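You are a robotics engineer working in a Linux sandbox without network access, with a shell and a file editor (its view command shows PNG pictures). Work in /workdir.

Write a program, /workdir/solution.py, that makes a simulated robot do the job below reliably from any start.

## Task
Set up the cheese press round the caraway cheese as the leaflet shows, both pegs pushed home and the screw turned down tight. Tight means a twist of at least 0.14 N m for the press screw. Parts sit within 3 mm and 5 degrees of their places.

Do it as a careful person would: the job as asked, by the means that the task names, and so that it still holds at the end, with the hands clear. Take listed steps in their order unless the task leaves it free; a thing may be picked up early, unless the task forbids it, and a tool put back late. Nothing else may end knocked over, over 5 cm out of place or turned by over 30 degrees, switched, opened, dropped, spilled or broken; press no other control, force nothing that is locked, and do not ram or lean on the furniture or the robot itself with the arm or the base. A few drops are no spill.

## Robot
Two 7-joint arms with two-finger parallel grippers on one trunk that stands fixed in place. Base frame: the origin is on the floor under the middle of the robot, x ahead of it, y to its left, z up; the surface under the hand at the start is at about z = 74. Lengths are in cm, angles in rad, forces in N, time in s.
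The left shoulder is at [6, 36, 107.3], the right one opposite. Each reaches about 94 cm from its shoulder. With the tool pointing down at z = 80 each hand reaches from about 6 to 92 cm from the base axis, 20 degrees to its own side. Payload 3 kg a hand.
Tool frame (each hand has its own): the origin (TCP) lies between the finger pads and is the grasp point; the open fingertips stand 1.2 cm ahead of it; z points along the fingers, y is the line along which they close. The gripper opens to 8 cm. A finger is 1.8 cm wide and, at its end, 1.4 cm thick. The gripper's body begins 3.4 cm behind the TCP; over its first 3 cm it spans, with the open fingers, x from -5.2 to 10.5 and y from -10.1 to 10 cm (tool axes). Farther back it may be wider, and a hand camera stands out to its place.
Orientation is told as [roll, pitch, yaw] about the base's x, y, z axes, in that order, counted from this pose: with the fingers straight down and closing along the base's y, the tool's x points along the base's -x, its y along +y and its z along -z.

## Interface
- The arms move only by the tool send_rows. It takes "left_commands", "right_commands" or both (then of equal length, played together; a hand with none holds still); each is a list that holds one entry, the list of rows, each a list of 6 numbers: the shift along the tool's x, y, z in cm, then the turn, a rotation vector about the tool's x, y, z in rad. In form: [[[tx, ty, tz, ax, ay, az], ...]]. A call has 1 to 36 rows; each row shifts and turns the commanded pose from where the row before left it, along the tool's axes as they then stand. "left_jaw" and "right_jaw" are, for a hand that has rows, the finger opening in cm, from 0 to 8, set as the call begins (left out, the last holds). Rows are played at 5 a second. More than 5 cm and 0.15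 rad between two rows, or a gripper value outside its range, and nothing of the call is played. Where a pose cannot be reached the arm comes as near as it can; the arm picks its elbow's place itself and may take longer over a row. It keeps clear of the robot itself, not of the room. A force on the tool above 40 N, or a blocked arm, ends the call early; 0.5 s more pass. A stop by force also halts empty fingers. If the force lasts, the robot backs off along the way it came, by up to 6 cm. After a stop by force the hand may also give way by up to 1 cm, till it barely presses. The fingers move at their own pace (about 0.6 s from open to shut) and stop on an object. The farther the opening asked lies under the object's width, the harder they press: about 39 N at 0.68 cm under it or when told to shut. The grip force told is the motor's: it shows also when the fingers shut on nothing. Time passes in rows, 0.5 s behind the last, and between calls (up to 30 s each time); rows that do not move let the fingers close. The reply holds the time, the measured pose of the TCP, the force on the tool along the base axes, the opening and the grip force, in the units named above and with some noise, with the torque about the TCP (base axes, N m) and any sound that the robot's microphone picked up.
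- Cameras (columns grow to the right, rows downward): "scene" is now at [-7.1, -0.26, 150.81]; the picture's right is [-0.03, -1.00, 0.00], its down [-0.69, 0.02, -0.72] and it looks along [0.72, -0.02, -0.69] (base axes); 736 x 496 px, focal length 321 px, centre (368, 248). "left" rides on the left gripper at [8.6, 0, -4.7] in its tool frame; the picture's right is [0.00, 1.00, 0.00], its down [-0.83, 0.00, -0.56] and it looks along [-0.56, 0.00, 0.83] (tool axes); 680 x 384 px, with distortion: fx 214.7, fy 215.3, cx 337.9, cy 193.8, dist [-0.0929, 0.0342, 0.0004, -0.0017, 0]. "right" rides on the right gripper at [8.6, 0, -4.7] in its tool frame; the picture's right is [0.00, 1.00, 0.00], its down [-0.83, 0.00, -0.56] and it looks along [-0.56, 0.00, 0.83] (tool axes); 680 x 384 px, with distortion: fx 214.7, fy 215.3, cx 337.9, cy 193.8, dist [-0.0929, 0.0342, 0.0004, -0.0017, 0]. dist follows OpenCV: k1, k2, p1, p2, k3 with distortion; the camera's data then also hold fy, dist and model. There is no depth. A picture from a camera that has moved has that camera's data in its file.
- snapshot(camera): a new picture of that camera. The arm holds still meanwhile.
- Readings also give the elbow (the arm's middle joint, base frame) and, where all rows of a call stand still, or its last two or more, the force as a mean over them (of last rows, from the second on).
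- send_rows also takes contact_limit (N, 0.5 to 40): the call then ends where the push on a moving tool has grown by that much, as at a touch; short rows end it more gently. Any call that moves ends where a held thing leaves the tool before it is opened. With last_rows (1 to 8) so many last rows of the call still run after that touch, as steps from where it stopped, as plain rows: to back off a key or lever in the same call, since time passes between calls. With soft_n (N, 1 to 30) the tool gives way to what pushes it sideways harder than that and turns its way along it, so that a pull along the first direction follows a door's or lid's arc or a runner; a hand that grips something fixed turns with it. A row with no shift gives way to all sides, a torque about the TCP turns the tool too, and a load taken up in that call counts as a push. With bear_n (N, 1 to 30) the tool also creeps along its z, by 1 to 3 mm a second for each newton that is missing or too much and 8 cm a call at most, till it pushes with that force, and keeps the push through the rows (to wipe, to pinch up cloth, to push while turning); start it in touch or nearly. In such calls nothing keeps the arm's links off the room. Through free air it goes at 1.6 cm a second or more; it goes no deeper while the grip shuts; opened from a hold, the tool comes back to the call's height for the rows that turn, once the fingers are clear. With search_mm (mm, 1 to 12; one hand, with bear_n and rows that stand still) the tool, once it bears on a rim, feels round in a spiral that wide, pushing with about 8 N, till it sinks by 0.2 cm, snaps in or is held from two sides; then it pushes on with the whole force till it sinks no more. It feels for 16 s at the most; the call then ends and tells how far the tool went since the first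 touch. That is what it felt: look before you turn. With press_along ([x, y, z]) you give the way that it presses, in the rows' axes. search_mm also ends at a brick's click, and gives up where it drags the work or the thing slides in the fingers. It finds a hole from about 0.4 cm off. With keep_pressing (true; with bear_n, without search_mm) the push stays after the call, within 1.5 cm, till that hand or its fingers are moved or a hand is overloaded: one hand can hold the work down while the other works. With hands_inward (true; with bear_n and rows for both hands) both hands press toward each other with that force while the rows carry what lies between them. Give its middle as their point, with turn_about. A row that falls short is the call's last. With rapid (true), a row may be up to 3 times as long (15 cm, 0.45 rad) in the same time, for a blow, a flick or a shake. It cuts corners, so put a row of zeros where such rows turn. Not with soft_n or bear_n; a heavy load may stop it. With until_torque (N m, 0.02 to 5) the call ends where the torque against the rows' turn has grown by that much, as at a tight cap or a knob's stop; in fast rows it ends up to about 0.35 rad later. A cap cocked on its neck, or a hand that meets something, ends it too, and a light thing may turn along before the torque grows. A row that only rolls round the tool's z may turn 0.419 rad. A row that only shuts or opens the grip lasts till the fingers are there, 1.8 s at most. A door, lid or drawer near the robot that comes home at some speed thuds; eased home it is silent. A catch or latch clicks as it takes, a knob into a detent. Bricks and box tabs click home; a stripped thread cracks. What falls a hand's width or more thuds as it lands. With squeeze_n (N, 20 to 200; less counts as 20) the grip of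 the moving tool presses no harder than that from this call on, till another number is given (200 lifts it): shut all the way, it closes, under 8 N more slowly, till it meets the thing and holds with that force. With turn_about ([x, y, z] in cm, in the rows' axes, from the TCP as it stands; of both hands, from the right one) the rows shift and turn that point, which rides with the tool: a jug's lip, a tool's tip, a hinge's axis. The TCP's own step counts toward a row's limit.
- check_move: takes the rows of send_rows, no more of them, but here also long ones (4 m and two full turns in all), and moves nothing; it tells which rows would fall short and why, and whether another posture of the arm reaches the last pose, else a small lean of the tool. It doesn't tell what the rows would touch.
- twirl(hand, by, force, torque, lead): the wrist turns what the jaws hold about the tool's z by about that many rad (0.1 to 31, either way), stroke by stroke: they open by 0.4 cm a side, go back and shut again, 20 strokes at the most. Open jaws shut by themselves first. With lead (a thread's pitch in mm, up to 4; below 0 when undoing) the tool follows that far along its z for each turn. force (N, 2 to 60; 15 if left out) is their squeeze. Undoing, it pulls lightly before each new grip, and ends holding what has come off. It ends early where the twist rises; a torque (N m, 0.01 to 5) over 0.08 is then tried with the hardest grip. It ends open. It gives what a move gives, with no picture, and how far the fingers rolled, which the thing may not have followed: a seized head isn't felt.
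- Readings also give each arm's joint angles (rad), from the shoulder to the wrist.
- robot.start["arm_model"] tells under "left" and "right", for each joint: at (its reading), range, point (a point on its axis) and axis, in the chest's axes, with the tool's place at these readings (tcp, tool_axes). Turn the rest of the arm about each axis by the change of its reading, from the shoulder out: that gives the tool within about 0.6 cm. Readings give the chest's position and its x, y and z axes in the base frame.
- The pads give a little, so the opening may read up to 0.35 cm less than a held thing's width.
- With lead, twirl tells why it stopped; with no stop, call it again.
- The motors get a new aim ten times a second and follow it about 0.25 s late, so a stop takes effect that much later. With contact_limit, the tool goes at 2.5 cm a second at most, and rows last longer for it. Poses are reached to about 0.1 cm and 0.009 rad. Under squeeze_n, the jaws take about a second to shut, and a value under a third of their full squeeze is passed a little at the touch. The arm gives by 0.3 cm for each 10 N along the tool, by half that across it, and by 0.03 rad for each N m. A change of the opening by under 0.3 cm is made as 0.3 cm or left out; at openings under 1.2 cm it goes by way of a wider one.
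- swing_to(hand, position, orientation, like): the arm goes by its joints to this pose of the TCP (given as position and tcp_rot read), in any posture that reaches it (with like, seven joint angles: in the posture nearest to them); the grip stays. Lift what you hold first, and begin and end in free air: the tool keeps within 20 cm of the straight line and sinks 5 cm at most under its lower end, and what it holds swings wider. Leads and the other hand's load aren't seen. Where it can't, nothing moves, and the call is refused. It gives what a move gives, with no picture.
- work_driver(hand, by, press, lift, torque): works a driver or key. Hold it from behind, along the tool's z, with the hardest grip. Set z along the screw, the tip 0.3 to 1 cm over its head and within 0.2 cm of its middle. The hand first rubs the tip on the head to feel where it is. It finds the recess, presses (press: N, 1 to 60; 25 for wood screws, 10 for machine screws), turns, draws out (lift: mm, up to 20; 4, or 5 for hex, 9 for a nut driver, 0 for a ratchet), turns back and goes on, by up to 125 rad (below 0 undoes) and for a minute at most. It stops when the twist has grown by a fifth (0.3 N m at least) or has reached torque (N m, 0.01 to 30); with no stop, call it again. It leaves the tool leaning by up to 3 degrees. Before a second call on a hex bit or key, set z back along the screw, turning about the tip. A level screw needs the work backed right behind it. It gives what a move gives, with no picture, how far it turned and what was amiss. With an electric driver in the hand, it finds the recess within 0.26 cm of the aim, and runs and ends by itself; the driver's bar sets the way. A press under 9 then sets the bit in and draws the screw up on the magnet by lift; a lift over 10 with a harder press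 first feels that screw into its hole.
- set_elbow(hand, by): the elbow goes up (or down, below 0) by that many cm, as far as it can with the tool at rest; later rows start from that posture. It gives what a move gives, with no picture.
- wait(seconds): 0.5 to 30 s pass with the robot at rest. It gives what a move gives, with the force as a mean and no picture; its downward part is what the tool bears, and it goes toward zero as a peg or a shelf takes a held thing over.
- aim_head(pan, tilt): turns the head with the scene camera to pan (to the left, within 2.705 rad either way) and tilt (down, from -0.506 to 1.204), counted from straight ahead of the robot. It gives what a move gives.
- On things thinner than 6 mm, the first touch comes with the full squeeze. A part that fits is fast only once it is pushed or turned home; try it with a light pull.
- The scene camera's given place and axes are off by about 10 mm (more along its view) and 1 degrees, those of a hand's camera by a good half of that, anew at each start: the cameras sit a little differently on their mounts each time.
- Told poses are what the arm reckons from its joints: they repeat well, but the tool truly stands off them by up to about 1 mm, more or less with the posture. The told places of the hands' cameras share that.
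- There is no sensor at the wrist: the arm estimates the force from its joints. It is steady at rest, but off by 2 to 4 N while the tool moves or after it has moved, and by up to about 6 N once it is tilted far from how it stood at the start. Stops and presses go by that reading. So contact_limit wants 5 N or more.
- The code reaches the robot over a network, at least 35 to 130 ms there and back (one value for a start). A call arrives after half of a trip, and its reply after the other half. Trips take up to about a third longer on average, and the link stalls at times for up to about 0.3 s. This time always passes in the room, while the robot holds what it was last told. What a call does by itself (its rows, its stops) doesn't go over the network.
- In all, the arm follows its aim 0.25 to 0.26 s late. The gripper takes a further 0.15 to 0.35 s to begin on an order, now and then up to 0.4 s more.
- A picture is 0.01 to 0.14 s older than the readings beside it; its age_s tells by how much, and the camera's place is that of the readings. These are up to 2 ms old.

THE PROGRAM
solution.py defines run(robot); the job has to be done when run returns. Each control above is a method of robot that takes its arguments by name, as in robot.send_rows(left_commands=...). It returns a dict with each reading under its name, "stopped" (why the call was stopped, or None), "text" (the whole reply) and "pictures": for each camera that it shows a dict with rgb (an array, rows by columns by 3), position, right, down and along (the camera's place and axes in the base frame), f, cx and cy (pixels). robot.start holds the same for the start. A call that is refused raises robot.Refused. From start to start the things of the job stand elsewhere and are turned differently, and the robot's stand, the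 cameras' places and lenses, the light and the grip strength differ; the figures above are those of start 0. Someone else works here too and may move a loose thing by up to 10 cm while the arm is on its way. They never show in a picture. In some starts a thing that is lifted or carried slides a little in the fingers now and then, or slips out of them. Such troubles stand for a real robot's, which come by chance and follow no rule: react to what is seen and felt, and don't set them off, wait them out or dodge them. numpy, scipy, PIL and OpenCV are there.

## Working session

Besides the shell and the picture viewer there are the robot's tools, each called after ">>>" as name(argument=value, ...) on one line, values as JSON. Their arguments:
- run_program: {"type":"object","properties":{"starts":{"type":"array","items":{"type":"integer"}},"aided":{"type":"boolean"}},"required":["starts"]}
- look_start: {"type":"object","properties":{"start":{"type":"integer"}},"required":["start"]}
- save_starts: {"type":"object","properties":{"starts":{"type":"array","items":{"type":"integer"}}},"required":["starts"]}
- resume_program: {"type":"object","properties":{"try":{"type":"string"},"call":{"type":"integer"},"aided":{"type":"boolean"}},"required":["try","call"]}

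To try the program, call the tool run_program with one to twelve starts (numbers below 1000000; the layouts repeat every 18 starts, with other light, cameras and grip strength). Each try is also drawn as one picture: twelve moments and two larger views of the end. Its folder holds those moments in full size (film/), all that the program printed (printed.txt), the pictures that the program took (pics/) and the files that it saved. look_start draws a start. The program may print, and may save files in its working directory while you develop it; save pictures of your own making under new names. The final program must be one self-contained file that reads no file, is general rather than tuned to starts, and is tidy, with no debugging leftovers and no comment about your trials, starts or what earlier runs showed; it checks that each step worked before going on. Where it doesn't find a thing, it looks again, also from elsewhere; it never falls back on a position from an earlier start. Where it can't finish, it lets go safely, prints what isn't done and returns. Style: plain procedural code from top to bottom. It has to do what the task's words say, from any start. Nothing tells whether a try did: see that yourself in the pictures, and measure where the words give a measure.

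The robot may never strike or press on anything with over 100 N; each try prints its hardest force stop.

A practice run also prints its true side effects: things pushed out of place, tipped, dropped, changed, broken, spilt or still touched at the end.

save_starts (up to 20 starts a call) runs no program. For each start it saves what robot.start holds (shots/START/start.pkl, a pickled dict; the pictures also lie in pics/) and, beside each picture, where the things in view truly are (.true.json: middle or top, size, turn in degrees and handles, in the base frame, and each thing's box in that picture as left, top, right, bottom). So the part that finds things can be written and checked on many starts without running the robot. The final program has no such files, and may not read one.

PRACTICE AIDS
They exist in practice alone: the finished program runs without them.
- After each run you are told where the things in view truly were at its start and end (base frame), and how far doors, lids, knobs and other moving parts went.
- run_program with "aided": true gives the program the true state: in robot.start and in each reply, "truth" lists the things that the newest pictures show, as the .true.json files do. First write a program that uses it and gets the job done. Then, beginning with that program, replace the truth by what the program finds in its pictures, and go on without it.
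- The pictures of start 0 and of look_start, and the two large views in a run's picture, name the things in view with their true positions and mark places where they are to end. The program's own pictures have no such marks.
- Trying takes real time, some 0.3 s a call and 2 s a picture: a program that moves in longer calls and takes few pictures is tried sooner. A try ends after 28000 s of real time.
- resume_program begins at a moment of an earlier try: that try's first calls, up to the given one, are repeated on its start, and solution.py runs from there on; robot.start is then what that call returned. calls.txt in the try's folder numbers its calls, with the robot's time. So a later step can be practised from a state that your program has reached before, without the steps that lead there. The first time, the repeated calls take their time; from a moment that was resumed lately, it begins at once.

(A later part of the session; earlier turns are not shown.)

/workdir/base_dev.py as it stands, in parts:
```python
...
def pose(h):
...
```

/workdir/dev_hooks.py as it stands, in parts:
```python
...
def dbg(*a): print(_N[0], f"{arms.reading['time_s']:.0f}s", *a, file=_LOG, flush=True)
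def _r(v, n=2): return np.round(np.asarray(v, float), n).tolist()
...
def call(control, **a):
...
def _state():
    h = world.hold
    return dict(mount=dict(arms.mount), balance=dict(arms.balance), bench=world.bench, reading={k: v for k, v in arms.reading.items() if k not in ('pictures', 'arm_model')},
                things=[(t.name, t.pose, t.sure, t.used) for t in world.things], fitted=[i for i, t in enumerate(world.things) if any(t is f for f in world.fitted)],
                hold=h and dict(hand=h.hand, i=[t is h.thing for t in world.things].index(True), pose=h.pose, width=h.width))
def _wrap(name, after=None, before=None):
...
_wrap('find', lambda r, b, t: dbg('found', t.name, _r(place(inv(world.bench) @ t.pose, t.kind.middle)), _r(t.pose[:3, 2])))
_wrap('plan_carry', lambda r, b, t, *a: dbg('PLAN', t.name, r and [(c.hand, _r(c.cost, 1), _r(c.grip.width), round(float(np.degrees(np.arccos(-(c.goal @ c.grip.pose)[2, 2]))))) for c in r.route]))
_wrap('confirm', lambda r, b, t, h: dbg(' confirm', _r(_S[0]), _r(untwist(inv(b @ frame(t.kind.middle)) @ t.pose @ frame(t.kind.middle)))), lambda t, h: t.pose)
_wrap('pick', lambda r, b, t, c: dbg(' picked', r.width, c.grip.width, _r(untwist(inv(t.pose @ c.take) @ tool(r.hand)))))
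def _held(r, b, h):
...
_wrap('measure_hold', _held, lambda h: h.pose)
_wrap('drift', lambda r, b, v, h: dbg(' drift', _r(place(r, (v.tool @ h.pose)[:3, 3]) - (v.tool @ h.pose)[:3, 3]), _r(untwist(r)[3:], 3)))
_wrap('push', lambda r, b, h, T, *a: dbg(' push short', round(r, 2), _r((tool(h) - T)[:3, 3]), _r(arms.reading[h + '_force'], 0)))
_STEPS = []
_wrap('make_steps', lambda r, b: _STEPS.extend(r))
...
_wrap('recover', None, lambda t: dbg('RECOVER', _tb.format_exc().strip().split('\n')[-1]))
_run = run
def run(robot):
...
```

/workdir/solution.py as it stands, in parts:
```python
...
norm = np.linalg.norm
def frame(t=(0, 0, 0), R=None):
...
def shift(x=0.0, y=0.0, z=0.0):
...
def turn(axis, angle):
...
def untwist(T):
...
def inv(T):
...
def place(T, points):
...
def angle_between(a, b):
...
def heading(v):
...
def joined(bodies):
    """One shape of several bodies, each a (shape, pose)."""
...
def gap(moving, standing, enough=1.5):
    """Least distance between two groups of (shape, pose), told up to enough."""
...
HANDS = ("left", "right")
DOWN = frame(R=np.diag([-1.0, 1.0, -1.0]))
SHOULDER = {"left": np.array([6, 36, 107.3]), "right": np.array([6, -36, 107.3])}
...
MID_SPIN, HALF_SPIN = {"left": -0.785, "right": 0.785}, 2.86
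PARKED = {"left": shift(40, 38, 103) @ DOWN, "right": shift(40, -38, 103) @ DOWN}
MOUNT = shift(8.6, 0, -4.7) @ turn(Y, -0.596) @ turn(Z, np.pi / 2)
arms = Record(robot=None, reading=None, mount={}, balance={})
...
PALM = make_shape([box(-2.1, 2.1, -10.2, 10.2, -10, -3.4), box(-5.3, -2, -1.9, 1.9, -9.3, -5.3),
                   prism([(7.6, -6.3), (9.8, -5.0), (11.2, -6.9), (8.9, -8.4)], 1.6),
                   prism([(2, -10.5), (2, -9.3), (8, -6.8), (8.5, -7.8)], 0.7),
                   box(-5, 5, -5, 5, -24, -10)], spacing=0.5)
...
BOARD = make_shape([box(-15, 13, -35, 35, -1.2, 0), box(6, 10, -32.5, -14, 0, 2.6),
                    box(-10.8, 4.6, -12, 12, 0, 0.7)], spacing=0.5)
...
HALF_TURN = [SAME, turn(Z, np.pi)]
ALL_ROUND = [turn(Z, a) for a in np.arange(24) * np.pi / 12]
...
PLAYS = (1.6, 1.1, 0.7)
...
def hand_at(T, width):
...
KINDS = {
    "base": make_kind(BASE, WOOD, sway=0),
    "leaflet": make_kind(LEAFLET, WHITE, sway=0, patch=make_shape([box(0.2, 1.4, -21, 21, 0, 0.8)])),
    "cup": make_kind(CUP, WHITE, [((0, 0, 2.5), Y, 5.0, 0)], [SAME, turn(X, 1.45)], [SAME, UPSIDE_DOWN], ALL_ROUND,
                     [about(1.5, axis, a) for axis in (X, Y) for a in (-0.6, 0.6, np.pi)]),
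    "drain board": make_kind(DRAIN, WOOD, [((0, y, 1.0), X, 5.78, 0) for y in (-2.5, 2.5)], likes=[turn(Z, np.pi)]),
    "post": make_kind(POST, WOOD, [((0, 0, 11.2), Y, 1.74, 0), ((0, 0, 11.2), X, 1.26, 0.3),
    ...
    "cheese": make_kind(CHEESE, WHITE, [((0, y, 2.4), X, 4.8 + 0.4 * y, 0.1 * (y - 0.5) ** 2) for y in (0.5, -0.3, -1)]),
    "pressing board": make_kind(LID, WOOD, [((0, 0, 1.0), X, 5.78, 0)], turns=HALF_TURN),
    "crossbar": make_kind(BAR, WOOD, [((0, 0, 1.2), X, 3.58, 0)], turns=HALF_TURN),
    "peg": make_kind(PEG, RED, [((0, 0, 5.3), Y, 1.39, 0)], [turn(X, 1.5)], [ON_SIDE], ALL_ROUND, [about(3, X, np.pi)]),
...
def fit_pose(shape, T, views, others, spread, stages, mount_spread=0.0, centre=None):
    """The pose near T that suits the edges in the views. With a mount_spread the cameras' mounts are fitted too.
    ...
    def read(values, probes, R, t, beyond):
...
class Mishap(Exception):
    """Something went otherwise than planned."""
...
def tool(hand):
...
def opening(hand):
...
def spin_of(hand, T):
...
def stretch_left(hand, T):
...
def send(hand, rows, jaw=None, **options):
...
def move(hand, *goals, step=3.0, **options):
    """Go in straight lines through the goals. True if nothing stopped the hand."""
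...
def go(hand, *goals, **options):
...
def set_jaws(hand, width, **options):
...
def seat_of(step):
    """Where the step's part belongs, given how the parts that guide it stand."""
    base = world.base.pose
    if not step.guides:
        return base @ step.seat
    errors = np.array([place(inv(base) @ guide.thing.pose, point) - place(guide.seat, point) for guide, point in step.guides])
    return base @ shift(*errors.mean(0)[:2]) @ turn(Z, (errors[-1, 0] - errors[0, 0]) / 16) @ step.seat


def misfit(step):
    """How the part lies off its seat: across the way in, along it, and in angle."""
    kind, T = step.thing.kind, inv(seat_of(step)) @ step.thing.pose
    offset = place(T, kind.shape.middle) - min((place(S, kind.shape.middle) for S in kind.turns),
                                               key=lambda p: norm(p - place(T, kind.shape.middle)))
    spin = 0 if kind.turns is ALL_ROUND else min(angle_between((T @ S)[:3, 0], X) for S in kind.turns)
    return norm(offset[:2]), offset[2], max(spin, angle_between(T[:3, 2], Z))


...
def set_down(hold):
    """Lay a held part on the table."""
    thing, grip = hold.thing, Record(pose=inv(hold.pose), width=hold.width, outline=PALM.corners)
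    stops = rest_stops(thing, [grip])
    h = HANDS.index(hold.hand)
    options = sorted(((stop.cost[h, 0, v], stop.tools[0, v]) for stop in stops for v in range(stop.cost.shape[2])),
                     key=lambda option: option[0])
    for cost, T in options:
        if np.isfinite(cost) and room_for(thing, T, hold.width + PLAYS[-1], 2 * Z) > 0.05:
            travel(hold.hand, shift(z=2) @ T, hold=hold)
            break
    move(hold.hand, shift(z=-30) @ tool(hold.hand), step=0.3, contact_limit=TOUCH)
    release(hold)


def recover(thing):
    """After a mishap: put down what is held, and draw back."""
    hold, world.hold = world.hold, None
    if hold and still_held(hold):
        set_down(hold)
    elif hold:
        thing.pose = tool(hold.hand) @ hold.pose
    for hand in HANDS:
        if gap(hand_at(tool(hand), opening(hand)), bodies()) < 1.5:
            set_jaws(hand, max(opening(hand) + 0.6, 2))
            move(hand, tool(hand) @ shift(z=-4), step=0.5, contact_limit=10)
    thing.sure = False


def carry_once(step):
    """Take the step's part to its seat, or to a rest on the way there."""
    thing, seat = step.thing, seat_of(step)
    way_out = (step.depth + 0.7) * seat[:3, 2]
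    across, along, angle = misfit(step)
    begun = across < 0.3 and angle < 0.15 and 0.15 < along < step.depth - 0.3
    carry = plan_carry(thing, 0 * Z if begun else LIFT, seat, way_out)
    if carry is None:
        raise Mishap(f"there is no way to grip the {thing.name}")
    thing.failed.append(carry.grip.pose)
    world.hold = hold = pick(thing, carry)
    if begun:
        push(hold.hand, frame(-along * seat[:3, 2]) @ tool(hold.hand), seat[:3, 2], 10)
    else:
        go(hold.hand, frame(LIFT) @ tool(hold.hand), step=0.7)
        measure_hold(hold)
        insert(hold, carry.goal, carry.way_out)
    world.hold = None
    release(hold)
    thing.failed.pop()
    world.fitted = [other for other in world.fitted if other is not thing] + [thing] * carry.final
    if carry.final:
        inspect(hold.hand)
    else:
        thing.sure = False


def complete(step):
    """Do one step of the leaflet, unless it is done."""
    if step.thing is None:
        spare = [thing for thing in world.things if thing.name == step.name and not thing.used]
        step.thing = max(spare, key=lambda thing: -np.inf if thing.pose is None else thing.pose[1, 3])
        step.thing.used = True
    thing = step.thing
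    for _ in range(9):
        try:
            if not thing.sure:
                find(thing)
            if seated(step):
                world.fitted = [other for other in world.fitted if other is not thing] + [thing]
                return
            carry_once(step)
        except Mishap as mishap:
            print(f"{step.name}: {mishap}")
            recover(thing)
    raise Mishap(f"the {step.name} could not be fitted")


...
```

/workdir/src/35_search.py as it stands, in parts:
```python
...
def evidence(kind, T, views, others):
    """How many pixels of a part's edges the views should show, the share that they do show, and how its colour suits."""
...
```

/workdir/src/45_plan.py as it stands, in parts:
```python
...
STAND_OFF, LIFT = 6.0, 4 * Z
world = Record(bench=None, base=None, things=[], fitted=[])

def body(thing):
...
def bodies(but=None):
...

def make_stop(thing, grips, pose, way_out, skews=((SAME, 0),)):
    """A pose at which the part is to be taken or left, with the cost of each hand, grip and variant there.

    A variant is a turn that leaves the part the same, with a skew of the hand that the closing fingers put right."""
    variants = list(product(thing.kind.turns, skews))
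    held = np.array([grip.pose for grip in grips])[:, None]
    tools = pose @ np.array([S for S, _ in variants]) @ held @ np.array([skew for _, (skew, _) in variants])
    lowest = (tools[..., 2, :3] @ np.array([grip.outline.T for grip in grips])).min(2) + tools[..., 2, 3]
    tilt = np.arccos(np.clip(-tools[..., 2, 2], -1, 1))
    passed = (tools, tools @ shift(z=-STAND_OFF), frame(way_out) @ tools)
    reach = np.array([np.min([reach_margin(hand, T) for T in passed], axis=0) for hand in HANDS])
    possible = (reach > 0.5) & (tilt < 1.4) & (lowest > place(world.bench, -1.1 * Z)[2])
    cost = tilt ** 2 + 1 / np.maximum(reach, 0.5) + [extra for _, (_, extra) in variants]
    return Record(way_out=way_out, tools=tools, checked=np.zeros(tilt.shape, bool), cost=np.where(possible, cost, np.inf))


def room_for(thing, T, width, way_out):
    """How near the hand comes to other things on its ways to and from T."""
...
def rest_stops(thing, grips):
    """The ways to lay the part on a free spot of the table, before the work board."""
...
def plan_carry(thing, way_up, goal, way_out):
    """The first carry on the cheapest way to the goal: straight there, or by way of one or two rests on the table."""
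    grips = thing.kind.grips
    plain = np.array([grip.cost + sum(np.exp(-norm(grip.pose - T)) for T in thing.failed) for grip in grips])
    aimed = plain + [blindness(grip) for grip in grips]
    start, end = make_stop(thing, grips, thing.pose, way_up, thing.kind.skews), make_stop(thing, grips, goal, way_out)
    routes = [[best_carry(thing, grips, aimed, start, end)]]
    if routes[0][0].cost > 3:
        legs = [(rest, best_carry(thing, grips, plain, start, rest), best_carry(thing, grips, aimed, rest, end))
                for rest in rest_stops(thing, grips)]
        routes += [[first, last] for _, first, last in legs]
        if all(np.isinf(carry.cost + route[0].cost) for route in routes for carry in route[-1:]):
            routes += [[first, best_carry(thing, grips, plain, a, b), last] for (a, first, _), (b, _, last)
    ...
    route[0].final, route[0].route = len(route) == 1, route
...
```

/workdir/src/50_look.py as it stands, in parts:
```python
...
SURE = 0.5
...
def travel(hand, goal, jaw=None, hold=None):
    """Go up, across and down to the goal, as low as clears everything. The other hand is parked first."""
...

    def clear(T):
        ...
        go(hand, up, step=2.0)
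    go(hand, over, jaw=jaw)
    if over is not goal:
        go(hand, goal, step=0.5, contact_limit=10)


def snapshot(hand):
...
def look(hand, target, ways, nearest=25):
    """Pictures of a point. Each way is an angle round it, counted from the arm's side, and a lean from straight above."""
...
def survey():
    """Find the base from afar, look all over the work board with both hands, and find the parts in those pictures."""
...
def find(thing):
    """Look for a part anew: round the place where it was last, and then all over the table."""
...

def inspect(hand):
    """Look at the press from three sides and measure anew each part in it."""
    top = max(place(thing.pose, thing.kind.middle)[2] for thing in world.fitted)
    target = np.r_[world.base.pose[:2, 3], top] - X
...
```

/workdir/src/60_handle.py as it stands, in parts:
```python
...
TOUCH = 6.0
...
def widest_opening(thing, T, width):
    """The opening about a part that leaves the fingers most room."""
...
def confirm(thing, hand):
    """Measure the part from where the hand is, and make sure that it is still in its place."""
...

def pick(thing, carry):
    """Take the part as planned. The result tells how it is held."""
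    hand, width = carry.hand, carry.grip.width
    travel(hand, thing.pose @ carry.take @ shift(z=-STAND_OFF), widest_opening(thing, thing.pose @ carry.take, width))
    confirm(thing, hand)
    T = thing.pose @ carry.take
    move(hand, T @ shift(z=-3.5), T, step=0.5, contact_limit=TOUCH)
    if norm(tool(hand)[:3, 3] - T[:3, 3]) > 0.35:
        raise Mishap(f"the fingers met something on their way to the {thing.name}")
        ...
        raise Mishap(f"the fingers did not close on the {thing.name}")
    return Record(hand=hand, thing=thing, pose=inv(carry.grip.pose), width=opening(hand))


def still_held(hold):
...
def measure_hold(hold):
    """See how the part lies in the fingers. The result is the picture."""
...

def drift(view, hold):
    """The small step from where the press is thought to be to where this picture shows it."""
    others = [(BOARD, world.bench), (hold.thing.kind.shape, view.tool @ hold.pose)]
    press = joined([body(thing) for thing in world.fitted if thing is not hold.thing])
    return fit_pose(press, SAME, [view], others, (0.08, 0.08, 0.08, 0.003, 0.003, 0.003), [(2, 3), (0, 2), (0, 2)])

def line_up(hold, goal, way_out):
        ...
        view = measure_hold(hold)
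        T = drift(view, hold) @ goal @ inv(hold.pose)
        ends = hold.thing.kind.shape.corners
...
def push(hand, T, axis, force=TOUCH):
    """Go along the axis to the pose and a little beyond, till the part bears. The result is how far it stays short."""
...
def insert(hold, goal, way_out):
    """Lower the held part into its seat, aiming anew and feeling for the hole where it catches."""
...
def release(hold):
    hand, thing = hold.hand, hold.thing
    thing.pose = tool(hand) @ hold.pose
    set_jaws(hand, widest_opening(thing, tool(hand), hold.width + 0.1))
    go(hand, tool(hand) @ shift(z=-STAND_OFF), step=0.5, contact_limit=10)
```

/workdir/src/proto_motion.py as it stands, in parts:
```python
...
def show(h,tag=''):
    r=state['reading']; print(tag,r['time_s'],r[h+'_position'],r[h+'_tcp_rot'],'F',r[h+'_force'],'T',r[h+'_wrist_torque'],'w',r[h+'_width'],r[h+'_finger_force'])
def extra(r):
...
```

View /workdir/v/l0.png

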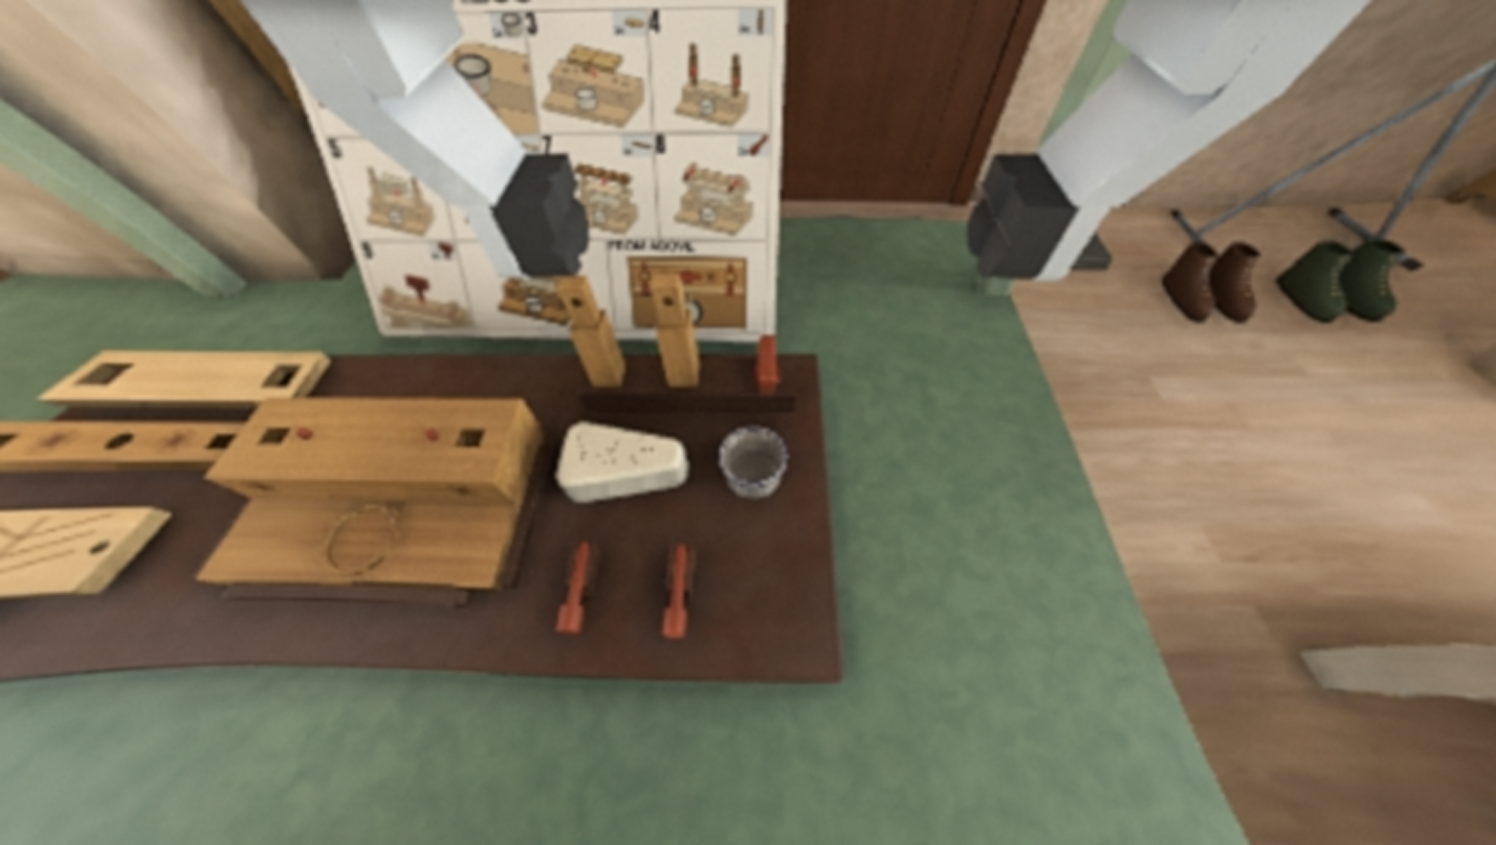

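```bash
cd /workdir && export OMP_NUM_THREADS=1 OPENBLAS_NUM_THREADS=1 && cat > /tmp/a.py <<'E'
import pickle,numpy as np
R=pickle.load(open('runs/015_start12/rec.pkl','rb'))
last={}
for e in R:
    r=e['reply']
    if 'left_position' not in r: continue
    for h in ('left','right'):
        j=np.array(r[h+'_joint angles'])
        if h not in last or abs(j-last[h])[:3].max()>0.45:
            last[h]=j; print(e['n'],h,np.round(r[h+'_position']).tolist(),np.round(j,1).tolist(),np.round(r[h+'_elbow']).tolist())
E
python /tmp/a.py; python - <<'E'
import pickle
s=pickle.load(open('/workdir/shots/0/start.pkl','rb'))
print([j['range'] for j in s['arm_model']['left']['joints']] if 'joints' in s['arm_model']['left'] else s['arm_model']['left'])
E
```

```text
1 left [40.0, 38.0, 103.0] [0.1, -0.6, -0.1, 2.8, -0.1, 1.0, -0.0] [-6.0, 38.0, 138.0]
1 right [56.0, -29.0, 104.0] [0.1, -0.1, 0.1, 2.3, 0.0, 1.0, 0.1] [11.0, -35.0, 140.0]
2 right [40.0, -38.0, 103.0] [0.0, -0.6, -0.1, 2.8, -0.0, 1.0, -0.0] [-6.0, -36.0, 138.0]
9 left [54.0, 6.0, 92.0] [0.4, 0.2, 0.1, 2.4, -0.1, 0.3, 0.1] [18.0, 29.0, 137.0]
13 left [62.0, 0.0, 95.0] [0.5, 0.7, 0.1, 1.3, -0.1, 1.5, 0.0] [29.0, 23.0, 126.0]
17 left [64.0, 29.0, 96.0] [0.0, 0.2, 0.1, 2.0, -0.1, 0.9, -1.1] [21.0, 35.0, 136.0]
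23 left [40.0, 38.0, 103.0] [0.2, -0.6, -0.2, 2.8, -0.2, 1.0, 0.1] [-6.0, 40.0, 138.0]
24 right [54.0, -5.0, 92.0] [0.4, 0.2, 0.2, 2.4, -0.1, 0.3, 0.1] [19.0, -29.0, 137.0]
28 right [62.0, 0.0, 95.0] [0.5, 0.7, 0.1, 1.2, -0.1, 1.5, 0.1] [30.0, -22.0, 125.0]
32 right [62.0, -20.0, 96.0] [0.4, 0.2, -0.1, 2.0, 0.2, 0.9, 1.1] [21.0, -31.0, 136.0]
51 right [62.0, 3.0, 89.0] [0.8, 0.6, -0.2, 1.7, 0.0, 0.9, 1.4] [24.0, -19.0, 128.0]
55 right [62.0, -1.0, 89.0] [0.4, 0.5, 0.2, 1.9, -0.1, 0.7, -0.2] [26.0, -26.0, 131.0]
57 right [40.0, -38.0, 103.0] [-0.0, -0.6, -0.0, 2.8, -0.0, 1.0, -0.0] [-5.0, -36.0, 138.0]
58 left [58.0, 27.0, 84.0] [0.4, 0.3, -0.2, 2.3, 0.2, 0.5, -1.5] [24.0, 30.0, 134.0]
73 left [58.0, 1.0, 91.0] [1.3, 0.5, -0.7, 2.2, 0.1, 0.3, 0.6] [16.0, 18.0, 133.0]
77 left [40.0, 38.0, 103.0] [0.8, -0.9, -0.8, 2.7, -0.6, 1.2, 0.5] [-4.0, 55.0, 132.0]
78 right [72.0, -16.0, 92.0] [0.2, 0.5, 0.1, 1.8, -0.2, 0.7, 0.4] [28.0, -30.0, 131.0]
130 right [61.0, 4.0, 97.0] [0.7, 0.5, -0.0, 1.6, -0.1, 1.0, 1.5] [24.0, -22.0, 131.0]
136 right [40.0, -38.0, 103.0] [-0.1, -0.6, 0.0, 2.8, 0.0, 1.0, -0.1] [-6.0, -35.0, 138.0]
137 left [73.0, 24.0, 84.0] [2.5, -1.1, -2.2, 1.6, -1.0, 1.1, -0.9] [34.0, 47.0, 119.0]
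152 left [58.0, 1.0, 95.0] [2.7, -0.6, -2.0, 2.1, -1.2, 0.8, 1.4] [28.0, 38.0, 132.0]
156 left [66.0, 25.0, 92.0] [2.2, -1.2, -1.7, 1.9, -1.2, 1.3, -0.7] [30.0, 55.0, 119.0]
164 left [65.0, 1.0, 95.0] [2.8, -1.2, -1.8, 1.5, -1.1, 1.4, -0.5] [36.0, 39.0, 119.0]
177 left [40.0, 38.0, 103.0] [1.3, -1.4, -1.1, 2.7, -1.1, 1.7, 0.8] [3.0, 68.0, 116.0]
178 right [53.0, -13.0, 93.0] [0.1, 0.1, 0.4, 2.3, 0.0, 0.8, 1.1] [18.0, -32.0, 138.0]
186 right [40.0, -38.0, 103.0] [-0.3, -0.6, 0.2, 2.8, 0.2, 1.0, -0.2] [-5.0, -30.0, 138.0]
187 left [53.0, -16.0, 85.0] [1.0, 0.7, -0.2, 1.6, 0.2, 0.8, -2.4] [22.0, 14.0, 125.0]
201 left [62.0, 3.0, 100.0] [1.1, 0.4, -0.6, 1.9, 0.3, 0.9, -0.5] [18.0, 22.0, 134.0]
203 left [58.0, 1.0, 99.0] [1.6, 0.3, -1.0, 2.1, 0.1, 0.5, 0.6] [13.0, 21.0, 135.0]
207 left [40.0, 38.0, 103.0] [0.9, -1.0, -0.9, 2.7, -0.7, 1.3, 0.6] [-3.0, 58.0, 129.0]
208 right [53.0, -22.0, 83.0] [0.0, 0.3, 0.3, 2.4, -0.4, 0.5, -2.5] [23.0, -33.0, 135.0]
221 right [62.0, 3.0, 100.0] [0.7, 0.5, -0.1, 1.6, -0.1, 1.1, 1.5] [23.0, -22.0, 132.0]
227 right [73.0, -29.0, 86.0] [0.2, 0.6, -0.1, 1.7, 0.1, 0.8, 0.0] [31.0, -32.0, 128.0]
240 right [62.0, 3.0, 101.0] [0.8, 0.5, -0.2, 1.6, -0.0, 1.1, 1.4] [22.0, -22.0, 132.0]
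247 right [40.0, -38.0, 103.0] [0.1, -0.6, -0.2, 2.8, -0.1, 1.0, 0.1] [-6.0, -39.0, 138.0]
{'at': [0.50527, -0.06301, 0.08866, 2.2794, 0.00698, 0.92433, 0.59062], 'range': [[-2.86234, 2.86234], [-1.72788, 1.72788], [-2.86234, 2.86234], [0.10472, 3.03687], [-2.86234, 2.86234], [-0.57596, 3.12414], [-3.64774, 2.07694]], 'point': [[6.0, 36.0, 0.0], [6.0, 36.0, 0.0], [4.26, 36.96, 31.54], [11.08, 32.35, 32.06], [40.66, 12.49, 15.53], [40.66, 12.49, 15.53], [47.98, 7.6, 4.84]], 'axis': [[0.0, 0.0, -1.0], [0.484, 0.8751, 0.0], [0.0552, -0.0305, -0.998], [0.5595, 0.8288, 0.0056], [-0.6638, 0.4441, 0.6018], [0.556, 0.8312, 0.0], [-0.0005, 0.0004, 1.0]], 'slides': [False, False, False, False, False, False, False], 'tcp': [47.99, 7.59, -5.16], 'tool_axes': [[-1.0, -0.0011, -0.0005], [-0.0011, 1.0, -0.0004], [0.0005, -0.0004, -1.0]]}
```

```bash
cd /workdir && python - <<'E'
import re
def sub(f,a,b):
    s=open(f).read(); assert s.count(a)==1,(f,a,s.count(a)); open(f,'w').write(s.replace(a,b))
f='src/50_look.py'
s=open(f).read(); s=s[:s.index('\n\ndef inspect(hand):')]; open(f,'w').write(s)
sub(f,'''    go(hand, over, jaw=jaw)
''','''    go(hand, over, jaw=jaw)
    if abs(arms.reading[hand + "_joint angles"][2]) > 0.5:
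        call("set_elbow", hand=hand, by=30)
''')
f='src/45_plan.py'
sub(f,'''    cost = tilt ** 2 + 1 / np.maximum(reach, 0.5) + [extra for _, (_, extra) in variants]
''','''    aside = np.array([abs(tools[..., 1, 3] - SHOULDER[hand][1]) for hand in HANDS])
    cost = tilt ** 2 + 1 / np.maximum(reach, 0.5) + 0.005 * aside + [extra for _, (_, extra) in variants]
''')
sub(f,'if routes[0][0].cost > 3:','if routes[0][0].cost > 3.3:')
sub(f,'world = Record(bench=None, base=None, things=[], fitted=[])','world = Record(bench=None, base=None, things=[], steps=[], hold=None)')
sub(f,'''def make_stop(''','''def press_parts(but=None):
    return [world.base] + [step.thing for step in world.steps if step.begun and step.thing is not but]


def make_stop(''')
f='src/60_handle.py'
sub(f,'''def pick(thing, carry):
    """Take the part as planned. The result tells how it is held."""
    hand, width = carry.hand, carry.grip.width
    travel(hand, thing.pose @ carry.take @ shift(z=-STAND_OFF), widest_opening(thing, thing.pose @ carry.take, width))
    confirm(thing, hand)
    T = thing.pose @ carry.take
    move(hand, T @ shift(z=-3.5), T, step=0.5, contact_limit=TOUCH)
''','''def approach(thing, carry):
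    T = thing.pose @ carry.take
    travel(carry.hand, T @ shift(z=-STAND_OFF), widest_opening(thing, T, carry.grip.width))


def grasp(thing, carry):
    """Take the part as planned, from the end of the approach."""
    hand, width, T = carry.hand, carry.grip.width, thing.pose @ carry.take
    move(hand, T @ shift(z=-3.5), T, step=0.5, contact_limit=TOUCH)
''')
sub(f,'''    return Record(hand=hand, thing=thing, pose=inv(carry.grip.pose), width=opening(hand))
''','''    world.hold = Record(hand=hand, thing=thing, pose=inv(carry.grip.pose), width=opening(hand))
    return world.hold
''')
sub(f,'''def drift(view, hold):
    """The small step from where the press is thought to be to where this picture shows it."""
    others = [(BOARD, world.bench), (hold.thing.kind.shape, view.tool @ hold.pose)]
    press = joined([body(thing) for thing in world.fitted if thing is not hold.thing])
''','''def drift(view, thing, T):
    """The small step from where the press is thought to be to where this picture shows it. The thing is at T."""
    press, others = joined([body(part) for part in press_parts(thing)]), [(BOARD, world.bench), (thing.kind.shape, T)]
''')
sub(f,'T = drift(view, hold) @ goal','T = drift(view, hold.thing, view.tool @ hold.pose) @ goal')
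sub(f,'''    hand, thing = hold.hand, hold.thing
    thing.pose = tool(hand) @ hold.pose
''','''    hand, thing, world.hold = hold.hand, hold.thing, None
    thing.pose = tool(hand) @ hold.pose
''')
E
cat > src/70_job.py <<'E'


# ---------------------------------------------------------------- the leaflet's steps

PITCH, THREAD_START, THREAD_TURNS = 0.2, 12.2, 6
POINTING_BACK = turn(Y, -np.pi / 2)
HOLE, BORE = (0, 0, 11.38), (0, 0, 1.77)


def make_steps():
    """Each step has a part, its seat in the base's frame, how deep it goes in, and the points that guide it."""
    def step(name, seat, depth, *guides):
        return Record(name=name, seat=seat, depth=depth, guides=guides, thing=None, begun=False)

    left, right = (step("post", shift(0, y, 2.7), 2.5) for y in (8, -8))
    bar = step("crossbar", shift(z=11.8), 3.7, (left, HOLE), (right, HOLE))
    return [step("cup", shift(-6.73, 0, 1.62), 0.5), step("drain board", shift(z=5.2), 0.8), left, right,
            step("cheese", shift(z=6.4), 0.2), step("pressing board", shift(z=9.8), 5.7, (left, HOLE), (right, HOLE)), bar,
            step("peg", shift(2.6, 8, 14.05) @ POINTING_BACK, 4.4, (left, HOLE)),
            step("peg", shift(2.6, -8, 14.05) @ POINTING_BACK, 4.4, (right, HOLE)),
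            step("screw", shift(z=THREAD_START) @ turn(Z, np.pi / 2), 1.4, (bar, BORE))]


def seat_of(step):
    """Where the step's part belongs, given how the parts that guide it stand."""
    base = world.base.pose
    if not step.guides:
        return base @ step.seat
    errors = np.array([place(inv(base) @ guide.thing.pose, point) - place(guide.seat, point) for guide, point in step.guides])
    return base @ shift(*errors.mean(0)[:2]) @ turn(Z, (errors[-1, 0] - errors[0, 0]) / 16) @ step.seat


def misfit(step):
    """How the part lies off its seat: across the way in, along it, and in angle."""
    kind, T = step.thing.kind, inv(seat_of(step)) @ step.thing.pose
    offset = place(T, kind.shape.middle) - min((place(S, kind.shape.middle) for S in kind.turns),
                                               key=lambda p: norm(p - place(T, kind.shape.middle)))
    free = kind.turns is ALL_ROUND or step.name == "screw"
    spin = 0 if free else min(angle_between((T @ S)[:3, 0], X) for S in kind.turns)
    return norm(offset[:2]), offset[2], max(spin, angle_between(T[:3, 2], Z))


def seated(step):
    if step.thing is None or not step.thing.sure:
        return False
    across, along, angle = misfit(step)
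    return across < 0.25 and abs(along) < (0.2 if step.name == "peg" else 0.27) and angle < 0.065


def inspect(hand, steps):
    """Look at the press from three sides and measure anew the base and the parts of these steps."""
    top = max(place(thing.pose, thing.kind.middle)[2] for thing in press_parts())
    target = np.r_[world.base.pose[:2, 3], top] - X
    ahead = heading(world.base.pose[:3, 0]) - heading(target - SHOULDER[hand])
    views = look(hand, target, [(ahead + a, lean) for a, lean in ((-0.8, 0.7), (0, 1.0), (0.8, 0.7))], 19)

    def measured(thing, T):
        others = bodies(thing)
        T = fit_pose(thing.kind.shape, T, views, others, 0.15 * thing.kind.spread, [(3, 3), (0, 3), (0, 2)])
        return Record(pose=T, support=evidence(thing.kind, T, views, others).edges)

    world.base.pose = measured(world.base, world.base.pose).pose
    for step in steps:
        home, last = measured(step.thing, seat_of(step)), measured(step.thing, step.thing.pose)
        best = last if last.support > home.support + 0.05 else home
        step.thing.pose, step.thing.sure = best.pose, best.support > 0.9 * SURE


def set_down(hold):
    """Lay a held part on the table."""
    thing, grip = hold.thing, Record(pose=inv(hold.pose), width=hold.width, outline=PALM.corners)
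    stops = rest_stops(thing, [grip])
    h = HANDS.index(hold.hand)
    options = sorted(((stop.cost[h, 0, v], stop.tools[0, v]) for stop in stops for v in range(stop.cost.shape[2])),
                     key=lambda option: option[0])
    for cost, T in options:
        if np.isfinite(cost) and room_for(thing, T, hold.width + PLAYS[-1], 2 * Z) > 0.05:
            travel(hold.hand, shift(z=2) @ T, hold=hold)
            break
    move(hold.hand, shift(z=-30) @ tool(hold.hand), step=0.3, contact_limit=TOUCH)
    release(hold)


def recover():
    """After a mishap: put down what is held, and draw back."""
    hold, world.hold = world.hold, None
    if hold and still_held(hold):
        set_down(hold)
    elif hold:
        hold.thing.pose = tool(hold.hand) @ hold.pose
    for hand in HANDS:
        if gap(hand_at(tool(hand), opening(hand)), bodies()) < 1.5:
            set_jaws(hand, max(opening(hand) + 0.6, 2))
            move(hand, tool(hand) @ shift(z=-4), step=0.5, contact_limit=10)


def plan(thing, way_up, goal, way_out):
    carry = plan_carry(thing, way_up, goal, way_out)
    if carry is None:
        raise Mishap(f"there is no way to grip the {thing.name}")
    return carry


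def push_home(step):
    """Straighten a part that stands in its seat, and push it in. The result is the hand that did it."""
    thing, seat = step.thing, seat_of(step)
    along = max(misfit(step)[1], 0)
    thing.pose = seat @ shift(z=along)
    carry = plan(thing, 0 * Z, seat, 0 * Z)
    approach(thing, carry)
    seat = drift(snapshot(carry.hand), thing, thing.pose) @ seat
    thing.pose = seat @ shift(z=along)
    hold = grasp(thing, carry)
    world.hold = None
    push(hold.hand, seat @ carry.take, seat[:3, 2])
    release(hold)
    return hold.hand


def carry_over(step):
    """Take the step's part to its seat, or to a rest on the way there. The result is the hand that did it."""
    thing, seat = step.thing, seat_of(step)
    carry = plan(thing, LIFT, seat, (step.depth + 0.7) * seat[:3, 2])
    approach(thing, carry)
    confirm(thing, carry.hand)
    thing.failed.append(carry.grip.pose)
    hold, step.begun = grasp(thing, carry), False
    go(hold.hand, frame(LIFT) @ tool(hold.hand), step=0.7)
    measure_hold(hold)
    insert(hold, carry.goal, carry.way_out)
    release(hold)
    thing.failed.pop()
    step.begun, thing.sure = carry.final, False
    return hold.hand


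def complete(step):
    """Do one step of the leaflet, unless it is done."""
    if step.thing is None:
        spare = [thing for thing in world.things if thing.name == step.name
                 and not any(thing is other.thing for other in world.steps)]
        step.thing = max(spare, key=lambda thing: -np.inf if thing.pose is None else thing.pose[1, 3])
    for _ in range(9):
        try:
            if not step.thing.sure:
                find(step.thing)
            if seated(step):
                step.begun = True
                return
            across, along, angle = misfit(step)
            started = across < 0.3 and angle < 0.15 and -0.3 < along < step.depth - 0.3
            hand = push_home(step) if started else carry_over(step)
            if step.begun:
                inspect(hand, [step])
        except Mishap as mishap:
            print(f"{step.name}: {mishap}")
            step.thing.sure = False
            recover()
    raise Mishap(f"the {step.name} could not be fitted")


# ---------------------------------------------------------------- the screw

HANDLE_GRIP = shift(z=4.7) @ DOWN
TIGHT, LAST_BIT = 0.5, 0.9


def wind(step, hand, angle, row):
    """Turn the screw down by this angle, stroke by stroke, in rows of this size. True if it came tight on the way."""
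    screw, tight = step.thing, False
    travel(hand, handle_pose(step, hand, angle) @ shift(z=-STAND_OFF), 6.2)
    aim = drift(snapshot(hand), screw, screw.pose)
    go(hand, aim @ handle_pose(step, hand, angle), step=0.5, contact_limit=10)
    while abs(angle) > 0.05 and not tight:
        T = aim @ handle_pose(step, hand, angle)
        spin = spin_of(hand, tool(hand))
        back = spin - spin_of(hand, T)
        if abs(back) > 0.2:
            send(hand, [[0, 0, 0, 0, 0, back / 9]] * 9)
        go(hand, T, step=0.5)
        set_jaws(hand, 0, squeeze_n=200)
        if abs(opening(hand) - 1.3) > 0.4:
            raise Mishap("the fingers did not close on the screw's handle")
        spin = spin_of(hand, tool(hand))
        stroke = np.clip(angle, max(-np.pi, spin - MID_SPIN[hand] - 2.6), min(np.pi, spin - MID_SPIN[hand] + 2.6))
        count = int(np.ceil(abs(stroke) / row))
        tight = bool(send(hand, [[0, 0, 0, 0, 0, stroke / count]] * count, until_torque=TIGHT)["stopped"])
        turned = spin - spin_of(hand, tool(hand))
        step.seat = step.seat @ shift(z=-turned * PITCH / (2 * np.pi)) @ turn(Z, -turned)
        screw.pose, angle = seat_of(step), angle - turned
        held = call("wait", seconds=0.5)[hand + "_wrist_torque"][2]
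        set_jaws(hand, 6.2)
        dbg("  stroke", _r([stroke, turned, angle, held, call("wait", seconds=0.5)[hand + "_wrist_torque"][2]]), _r((tool(hand) - T)[:3, 3]))
        snapshot(hand)
    go(hand, tool(hand) @ shift(z=-STAND_OFF), step=0.5, contact_limit=10)
    return tight


def handle_pose(step, hand, angle):
    """Of the two grips on the screw's handle, the one that leaves the wrist more room to turn it by this angle."""
    options = [seat_of(step) @ S @ HANDLE_GRIP for S in HALF_TURN]
    return max((T for T in options if abs(spin_of(hand, T) - MID_SPIN[hand]) < 2.6),
               key=lambda T: np.sign(angle) * spin_of(hand, T))


def tighten(step):
    pegs = [other for other in world.steps if other.name == "peg"]
    hand = max(HANDS, key=lambda hand: stretch_left(hand, seat_of(step) @ HANDLE_GRIP))
    wind(step, hand, 2 * np.pi * THREAD_TURNS - LAST_BIT, 0.4)
    inspect(hand, world.steps[2:4] + world.steps[6:])
    for peg in pegs:
        complete(peg)
    dbg("tight", wind(step, hand, 3 * np.pi, 0.04))
    inspect(hand, world.steps)


def run(robot):
    arms.robot, arms.reading = robot, robot.start
    arms.balance = {hand: 1.0 for hand in HANDS}
    arms.mount = {hand: MOUNT for hand in HANDS}
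    world.things = [Record(name=name, kind=KINDS[name], pose=None, sure=False, failed=[])
                    for name in ("base", "leaflet", "pressing board", "crossbar", "drain board", "cheese",
                                 "post", "post", "cup", "screw", "peg", "peg")]
    world.base, world.steps, world.hold = world.things[0], make_steps(), None
    survey()
    for step in world.steps:
        complete(step)
    tighten(world.steps[-1])
    for hand in HANDS:
        travel(hand, PARKED[hand])
E
python - <<'E'
def sub(f,a,b):
    s=open(f).read(); assert s.count(a)==1,(f,a,s.count(a)); open(f,'w').write(s.replace(a,b))
f='/workdir/dev_hooks.py'
sub(f,"""things=[(t.name, t.pose, t.sure, t.used) for t in world.things], fitted=[i for i, t in enumerate(world.things) if any(t is f for f in world.fitted)],""",
"""things=[(t.name, t.pose, t.sure, None) for t in world.things], steps=[(s.thing and [t is s.thing for t in world.things].index(True), s.begun, s.seat) for s in world.steps],""")
sub(f,"_wrap('pick',","_wrap('grasp',")
sub(f,"""_wrap('drift', lambda r, b, v, h: dbg(' drift', _r(place(r, (v.tool @ h.pose)[:3, 3]) - (v.tool @ h.pose)[:3, 3]), _r(untwist(r)[3:], 3)))""",
"""_wrap('drift', lambda r, b, v, t, T: dbg(' drift', _r(place(r, T[:3, 3]) - T[:3, 3]), _r(untwist(r)[3:], 3)))""")
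s=open(f).read()
a=s.index("_STEPS = []"); b=s.index("_run = run")
s=s[:a]+'''_wrap('inspect', lambda r, b, h, steps: dbg(' inspect', *[f"{s.name[:3]}{'' if s.thing.sure else '?'}{_r(misfit(s))}".replace(' ', '').replace('0.', '.') for s in steps]))
_wrap('recover', None, lambda: dbg('RECOVER', _tb.format_exc().strip().split('\\n')[-1].split(': ', 1)[-1]))
def _restore(st):
    arms.mount = dict(st['mount']); arms.balance = dict(st['balance']); world.bench = st['bench']
    for t, (n, T, s, u) in zip(world.things, st['things']): t.pose, t.sure = T, s
    if 'steps' in st:
        for s, (i, b, seat) in zip(world.steps, st['steps']): s.thing, s.begun, s.seat = i and world.things[i], b, seat
    else:
        for s in world.steps:
            c = [world.things[i] for i in st['fitted'] if world.things[i].name == s.name and norm(place(inv(world.base.pose) @ world.things[i].pose, world.things[i].kind.shape.middle) - place(s.seat, world.things[i].kind.shape.middle)) < 5]
            if c: s.thing, s.begun = c[0], True; s.thing.pose = world.base.pose @ s.seat
'''+s[b:]
s=s.replace("_r(c.cost, 1)","round(float(c.cost), 1)")
open(f,'w').write(s)
E
cat > mk.sh <<'E'
#!/bin/bash
# ./mk.sh | ./mk.sh final | ./mk.sh resume RUN SNAPSHOT [python run after the restore]
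cd /workdir
if [ "$1" = final ]; then cat src/[0-9]*.py > solution.py; else cat src/[0-9]*.py dev_hooks.py > solution.py; fi
if [ "$1" = resume ]; then python - "$2" "$3" "$4" >> solution.py <<'P'
import sys,pickle,glob,base64
R={e['n']:e for e in pickle.load(open(sorted(glob.glob(f'runs/{sys.argv[1]}*/rec.pkl'))[0],'rb'))}
st=dict(R[int(sys.argv[2])]['reply']['state']); st.pop('reading')
print(f"import base64\ndef survey():\n    _N[0]={int(sys.argv[2])}; _restore(pickle.loads(base64.b64decode({base64.b64encode(pickle.dumps(st))!r})))\n    exec({sys.argv[3]!r}, globals())")
P
fi
python -m py_compile solution.py && wc -l solution.py
E
./mk.sh resume 015 245 ""
```

```text
1315 solution.py
```

>>> resume_program(try="015_start12", call=245, aided=true)

```text
start 12: the program ran to its end; ended at 818 s after 205 calls; force stops 0; side effects: none; picture: runs/016_start12/film.png
truly, at the start (base frame, cm): whey cup middle [65.0, -28.0, 76.7], turned -90.0 degrees; drain board middle [56.4, 24.5, 76.6], turned -90.0 degrees; press post middle [73.0, -15.5, 81.7], turned -90.0 degrees; press post middle [73.0, -22.0, 81.7], turned -90.0 degrees; caraway cheese middle [65.0, -18.0, 76.9], turned -90.0 degrees; pressing board middle [73.5, 24.5, 76.6], turned -90.0 degrees; press crossbar middle [66.0, 24.5, 76.9], turned -90.0 degrees; press peg middle [55.5, -16.0, 76.8], turned -90.0 degrees; press peg middle [55.5, -23.0, 76.8], turned -90.0 degrees; press screw middle [73.0, -29.0, 77.8], turned 0.0 degrees; cheese press base middle [61.9, 1.0, 78.2], turned -90.0 degrees; dark work board middle [64.0, 1.0, 75.9], turned -90.0 degrees; cheese press leaflet middle [90.3, -9.1, 87.3], turned -92.0 degrees
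truly, at the end (base frame, cm): whey cup middle [58.2, 1.0, 78.3], turned -103.0 degrees; drain board middle [64.0, 1.0, 81.0], turned -90.0 degrees; press post middle [65.1, 9.0, 84.3], turned -90.0 degrees; press post middle [64.9, -7.0, 84.3], turned -90.0 degrees; caraway cheese middle [65.0, 1.0, 83.3], turned -91.0 degrees; pressing board middle [65.0, 1.0, 85.6], turned -90.0 degrees; press crossbar middle [65.0, 0.9, 87.9], turned -91.0 degrees; press peg middle [64.5, 9.0, 89.2], turned -91.0 degrees; press peg middle [64.1, -7.0, 89.2], turned -92.0 degrees; press screw middle [65.0, 0.9, 88.8], turned 90.0 degrees
peg: the peg is not where it was
```

```bash
cd /workdir && cat runs/016_start12/log.txt | cut -c1-220
```

```text
249 490s  drift [0.0, -0.04, 0.05] [0.0, -0.001, 0.001]
256 502s   stroke [2.35, 2.34, 34.46, -0.2, -0.22] [0.02, 0.05, 0.01]
257 502s    truth press peg [-0.51, -7.95, 13.97] (-92.0, 90)
257 502s    truth press screw [-0.01, 0.05, 14.67] (-43.0, 0)
264 514s   stroke [3.14, 3.15, 31.31, -0.14, -0.15] [0.0, 0.06, -0.03]
265 514s    truth press peg [-0.51, 8.15, 13.97] (-93.0, 90)
265 514s    truth press screw [-0.01, 0.15, 14.57] (138.0, 0)
272 525s   stroke [3.14, 3.14, 28.17, 0.08, -0.08] [-0.02, -0.05, 0.02]
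273 525s    truth press crossbar [-0.01, -0.05, 12.67] (-91.0, 0)
273 525s    truth press peg [-0.61, -8.05, 13.97] (-90.0, 90)
273 525s    truth press screw [-0.01, -0.05, 14.47] (-43.0, 0)
280 536s   stroke [3.14, 3.15, 25.02, -0.16, 0.04] [-0.06, -0.05, 0.01]
281 536s    truth press screw [-0.01, 0.05, 14.37] (138.0, 0)
288 548s   stroke [3.13, 3.14, 21.89, 0.03, 0.03] [-0.08, 0.05, -0.05]
289 548s    truth press peg [-0.81, -7.95, 13.97] (-92.0, 90)
289 548s    truth press screw [-0.01, 0.05, 14.27] (-44.0, 0)
296 559s   stroke [3.14, 3.13, 18.76, -0.09, -0.07] [0.06, 0.02, -0.06]
297 559s    truth press screw [-0.01, 0.05, 14.17] (137.0, 0)
304 571s   stroke [3.14, 3.14, 15.62, -0.08, -0.05] [-0.01, 0.04, 0.02]
305 571s    truth press screw [-0.01, 0.05, 14.07] (-42.0, 0)
312 582s   stroke [3.14, 3.14, 12.48, -0.16, -0.19] [0.01, 0.06, -0.01]
313 582s    truth press screw [-0.01, 0.05, 13.97] (138.0, 0)
320 594s   stroke [3.14, 3.14, 9.33, -0.04, -0.2] [-0.05, -0.01, 0.04]
321 594s    truth press screw [-0.01, 0.05, 13.87] (-43.0, 0)
328 605s   stroke [3.14, 3.14, 6.19, 0.02, -0.35] [-0.02, -0.06, 0.01]
329 605s    truth press peg [-0.81, 8.05, 13.97] (-91.0, 94)
336 616s   stroke [3.14, 3.15, 3.05, -0.1, -0.11] [-0.04, -0.04, -0.02]
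337 616s    truth press peg [-1.01, 8.05, 13.97] (-89.0, 94)
344 628s   stroke [3.05, 3.04, 0.0, -0.09, -0.11] [-0.05, 0.01, -0.08]
345 628s    truth press screw [-0.01, 0.05, 13.67] (143.0, 0)
355 644s  inspect pos[.03,.05,.01] pos[.01,.05,.01] cro[.03,.06,.01] peg?[.04,.02,.02] peg[.03,.04,.01] scr[.0,.02,.01]
377 681s found peg [-0.46, -7.96, 13.72] [-1.0, 0.0, 0.04]
377 681s PLAN peg [('left', 1.4, 1.39, 0)]
380 694s RECOVER the peg is not where it was
402 734s    truth half-litre mushroom jar [47.09, -3.35, 22.47] (-11.0, 0)
417 756s found peg [-1.02, 8.01, 14.05] [-1.0, -0.02, -0.05]
417 756s PLAN peg [('left', 1.1, 1.39, 0)]
419 762s  drift [0.01, -0.04, 0.05] [0.0, -0.003, -0.001]
421 767s  picked 1.22 1.39 [-0.05, -0.03, 0.03, -0.0, 0.0, 0.0]
422 769s    stopped: stopped in row 4 (left hand): the force on the tool changed by as much as was asked; the c
422 769s  push short 0.19 [-0.19, -0.11, 0.1] [1.0, 1.0, 1.0]
426 777s    truth press peg [-0.51, 8.05, 13.97] (-90.0, 90)
426 777s    truth press peg [-0.41, -8.05, 13.97] (-90.0, 90)
430 782s  inspect peg[.07,.14,.01]
432 785s  drift [-0.0, -0.05, 0.02] [0.0, 0.0, 0.001]
436 798s    stopped: stopped in row 27 (left hand): the torque grew by the amount asked; the commanded pose is 
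439 801s   stroke [3.14, 0.98, 8.45, 0.23, -0.12] [-0.03, 0.01, 0.04]
440 801s    truth press screw [-0.01, -0.05, 13.57] (90.0, 0)
441 805s tight True
447 811s  inspect cup[.08,.08,.01] dra[.04,.11,.01] pos[.05,.03,.0] pos[.03,.03,.01] che[.02,.04,.01] pre[.03,-.05,.05] cro[.05,.06,.01] peg[.06,.11,.01] peg[.09,.3,.02] scr[.04,.01,.01]
450 818s end 513 s real
```

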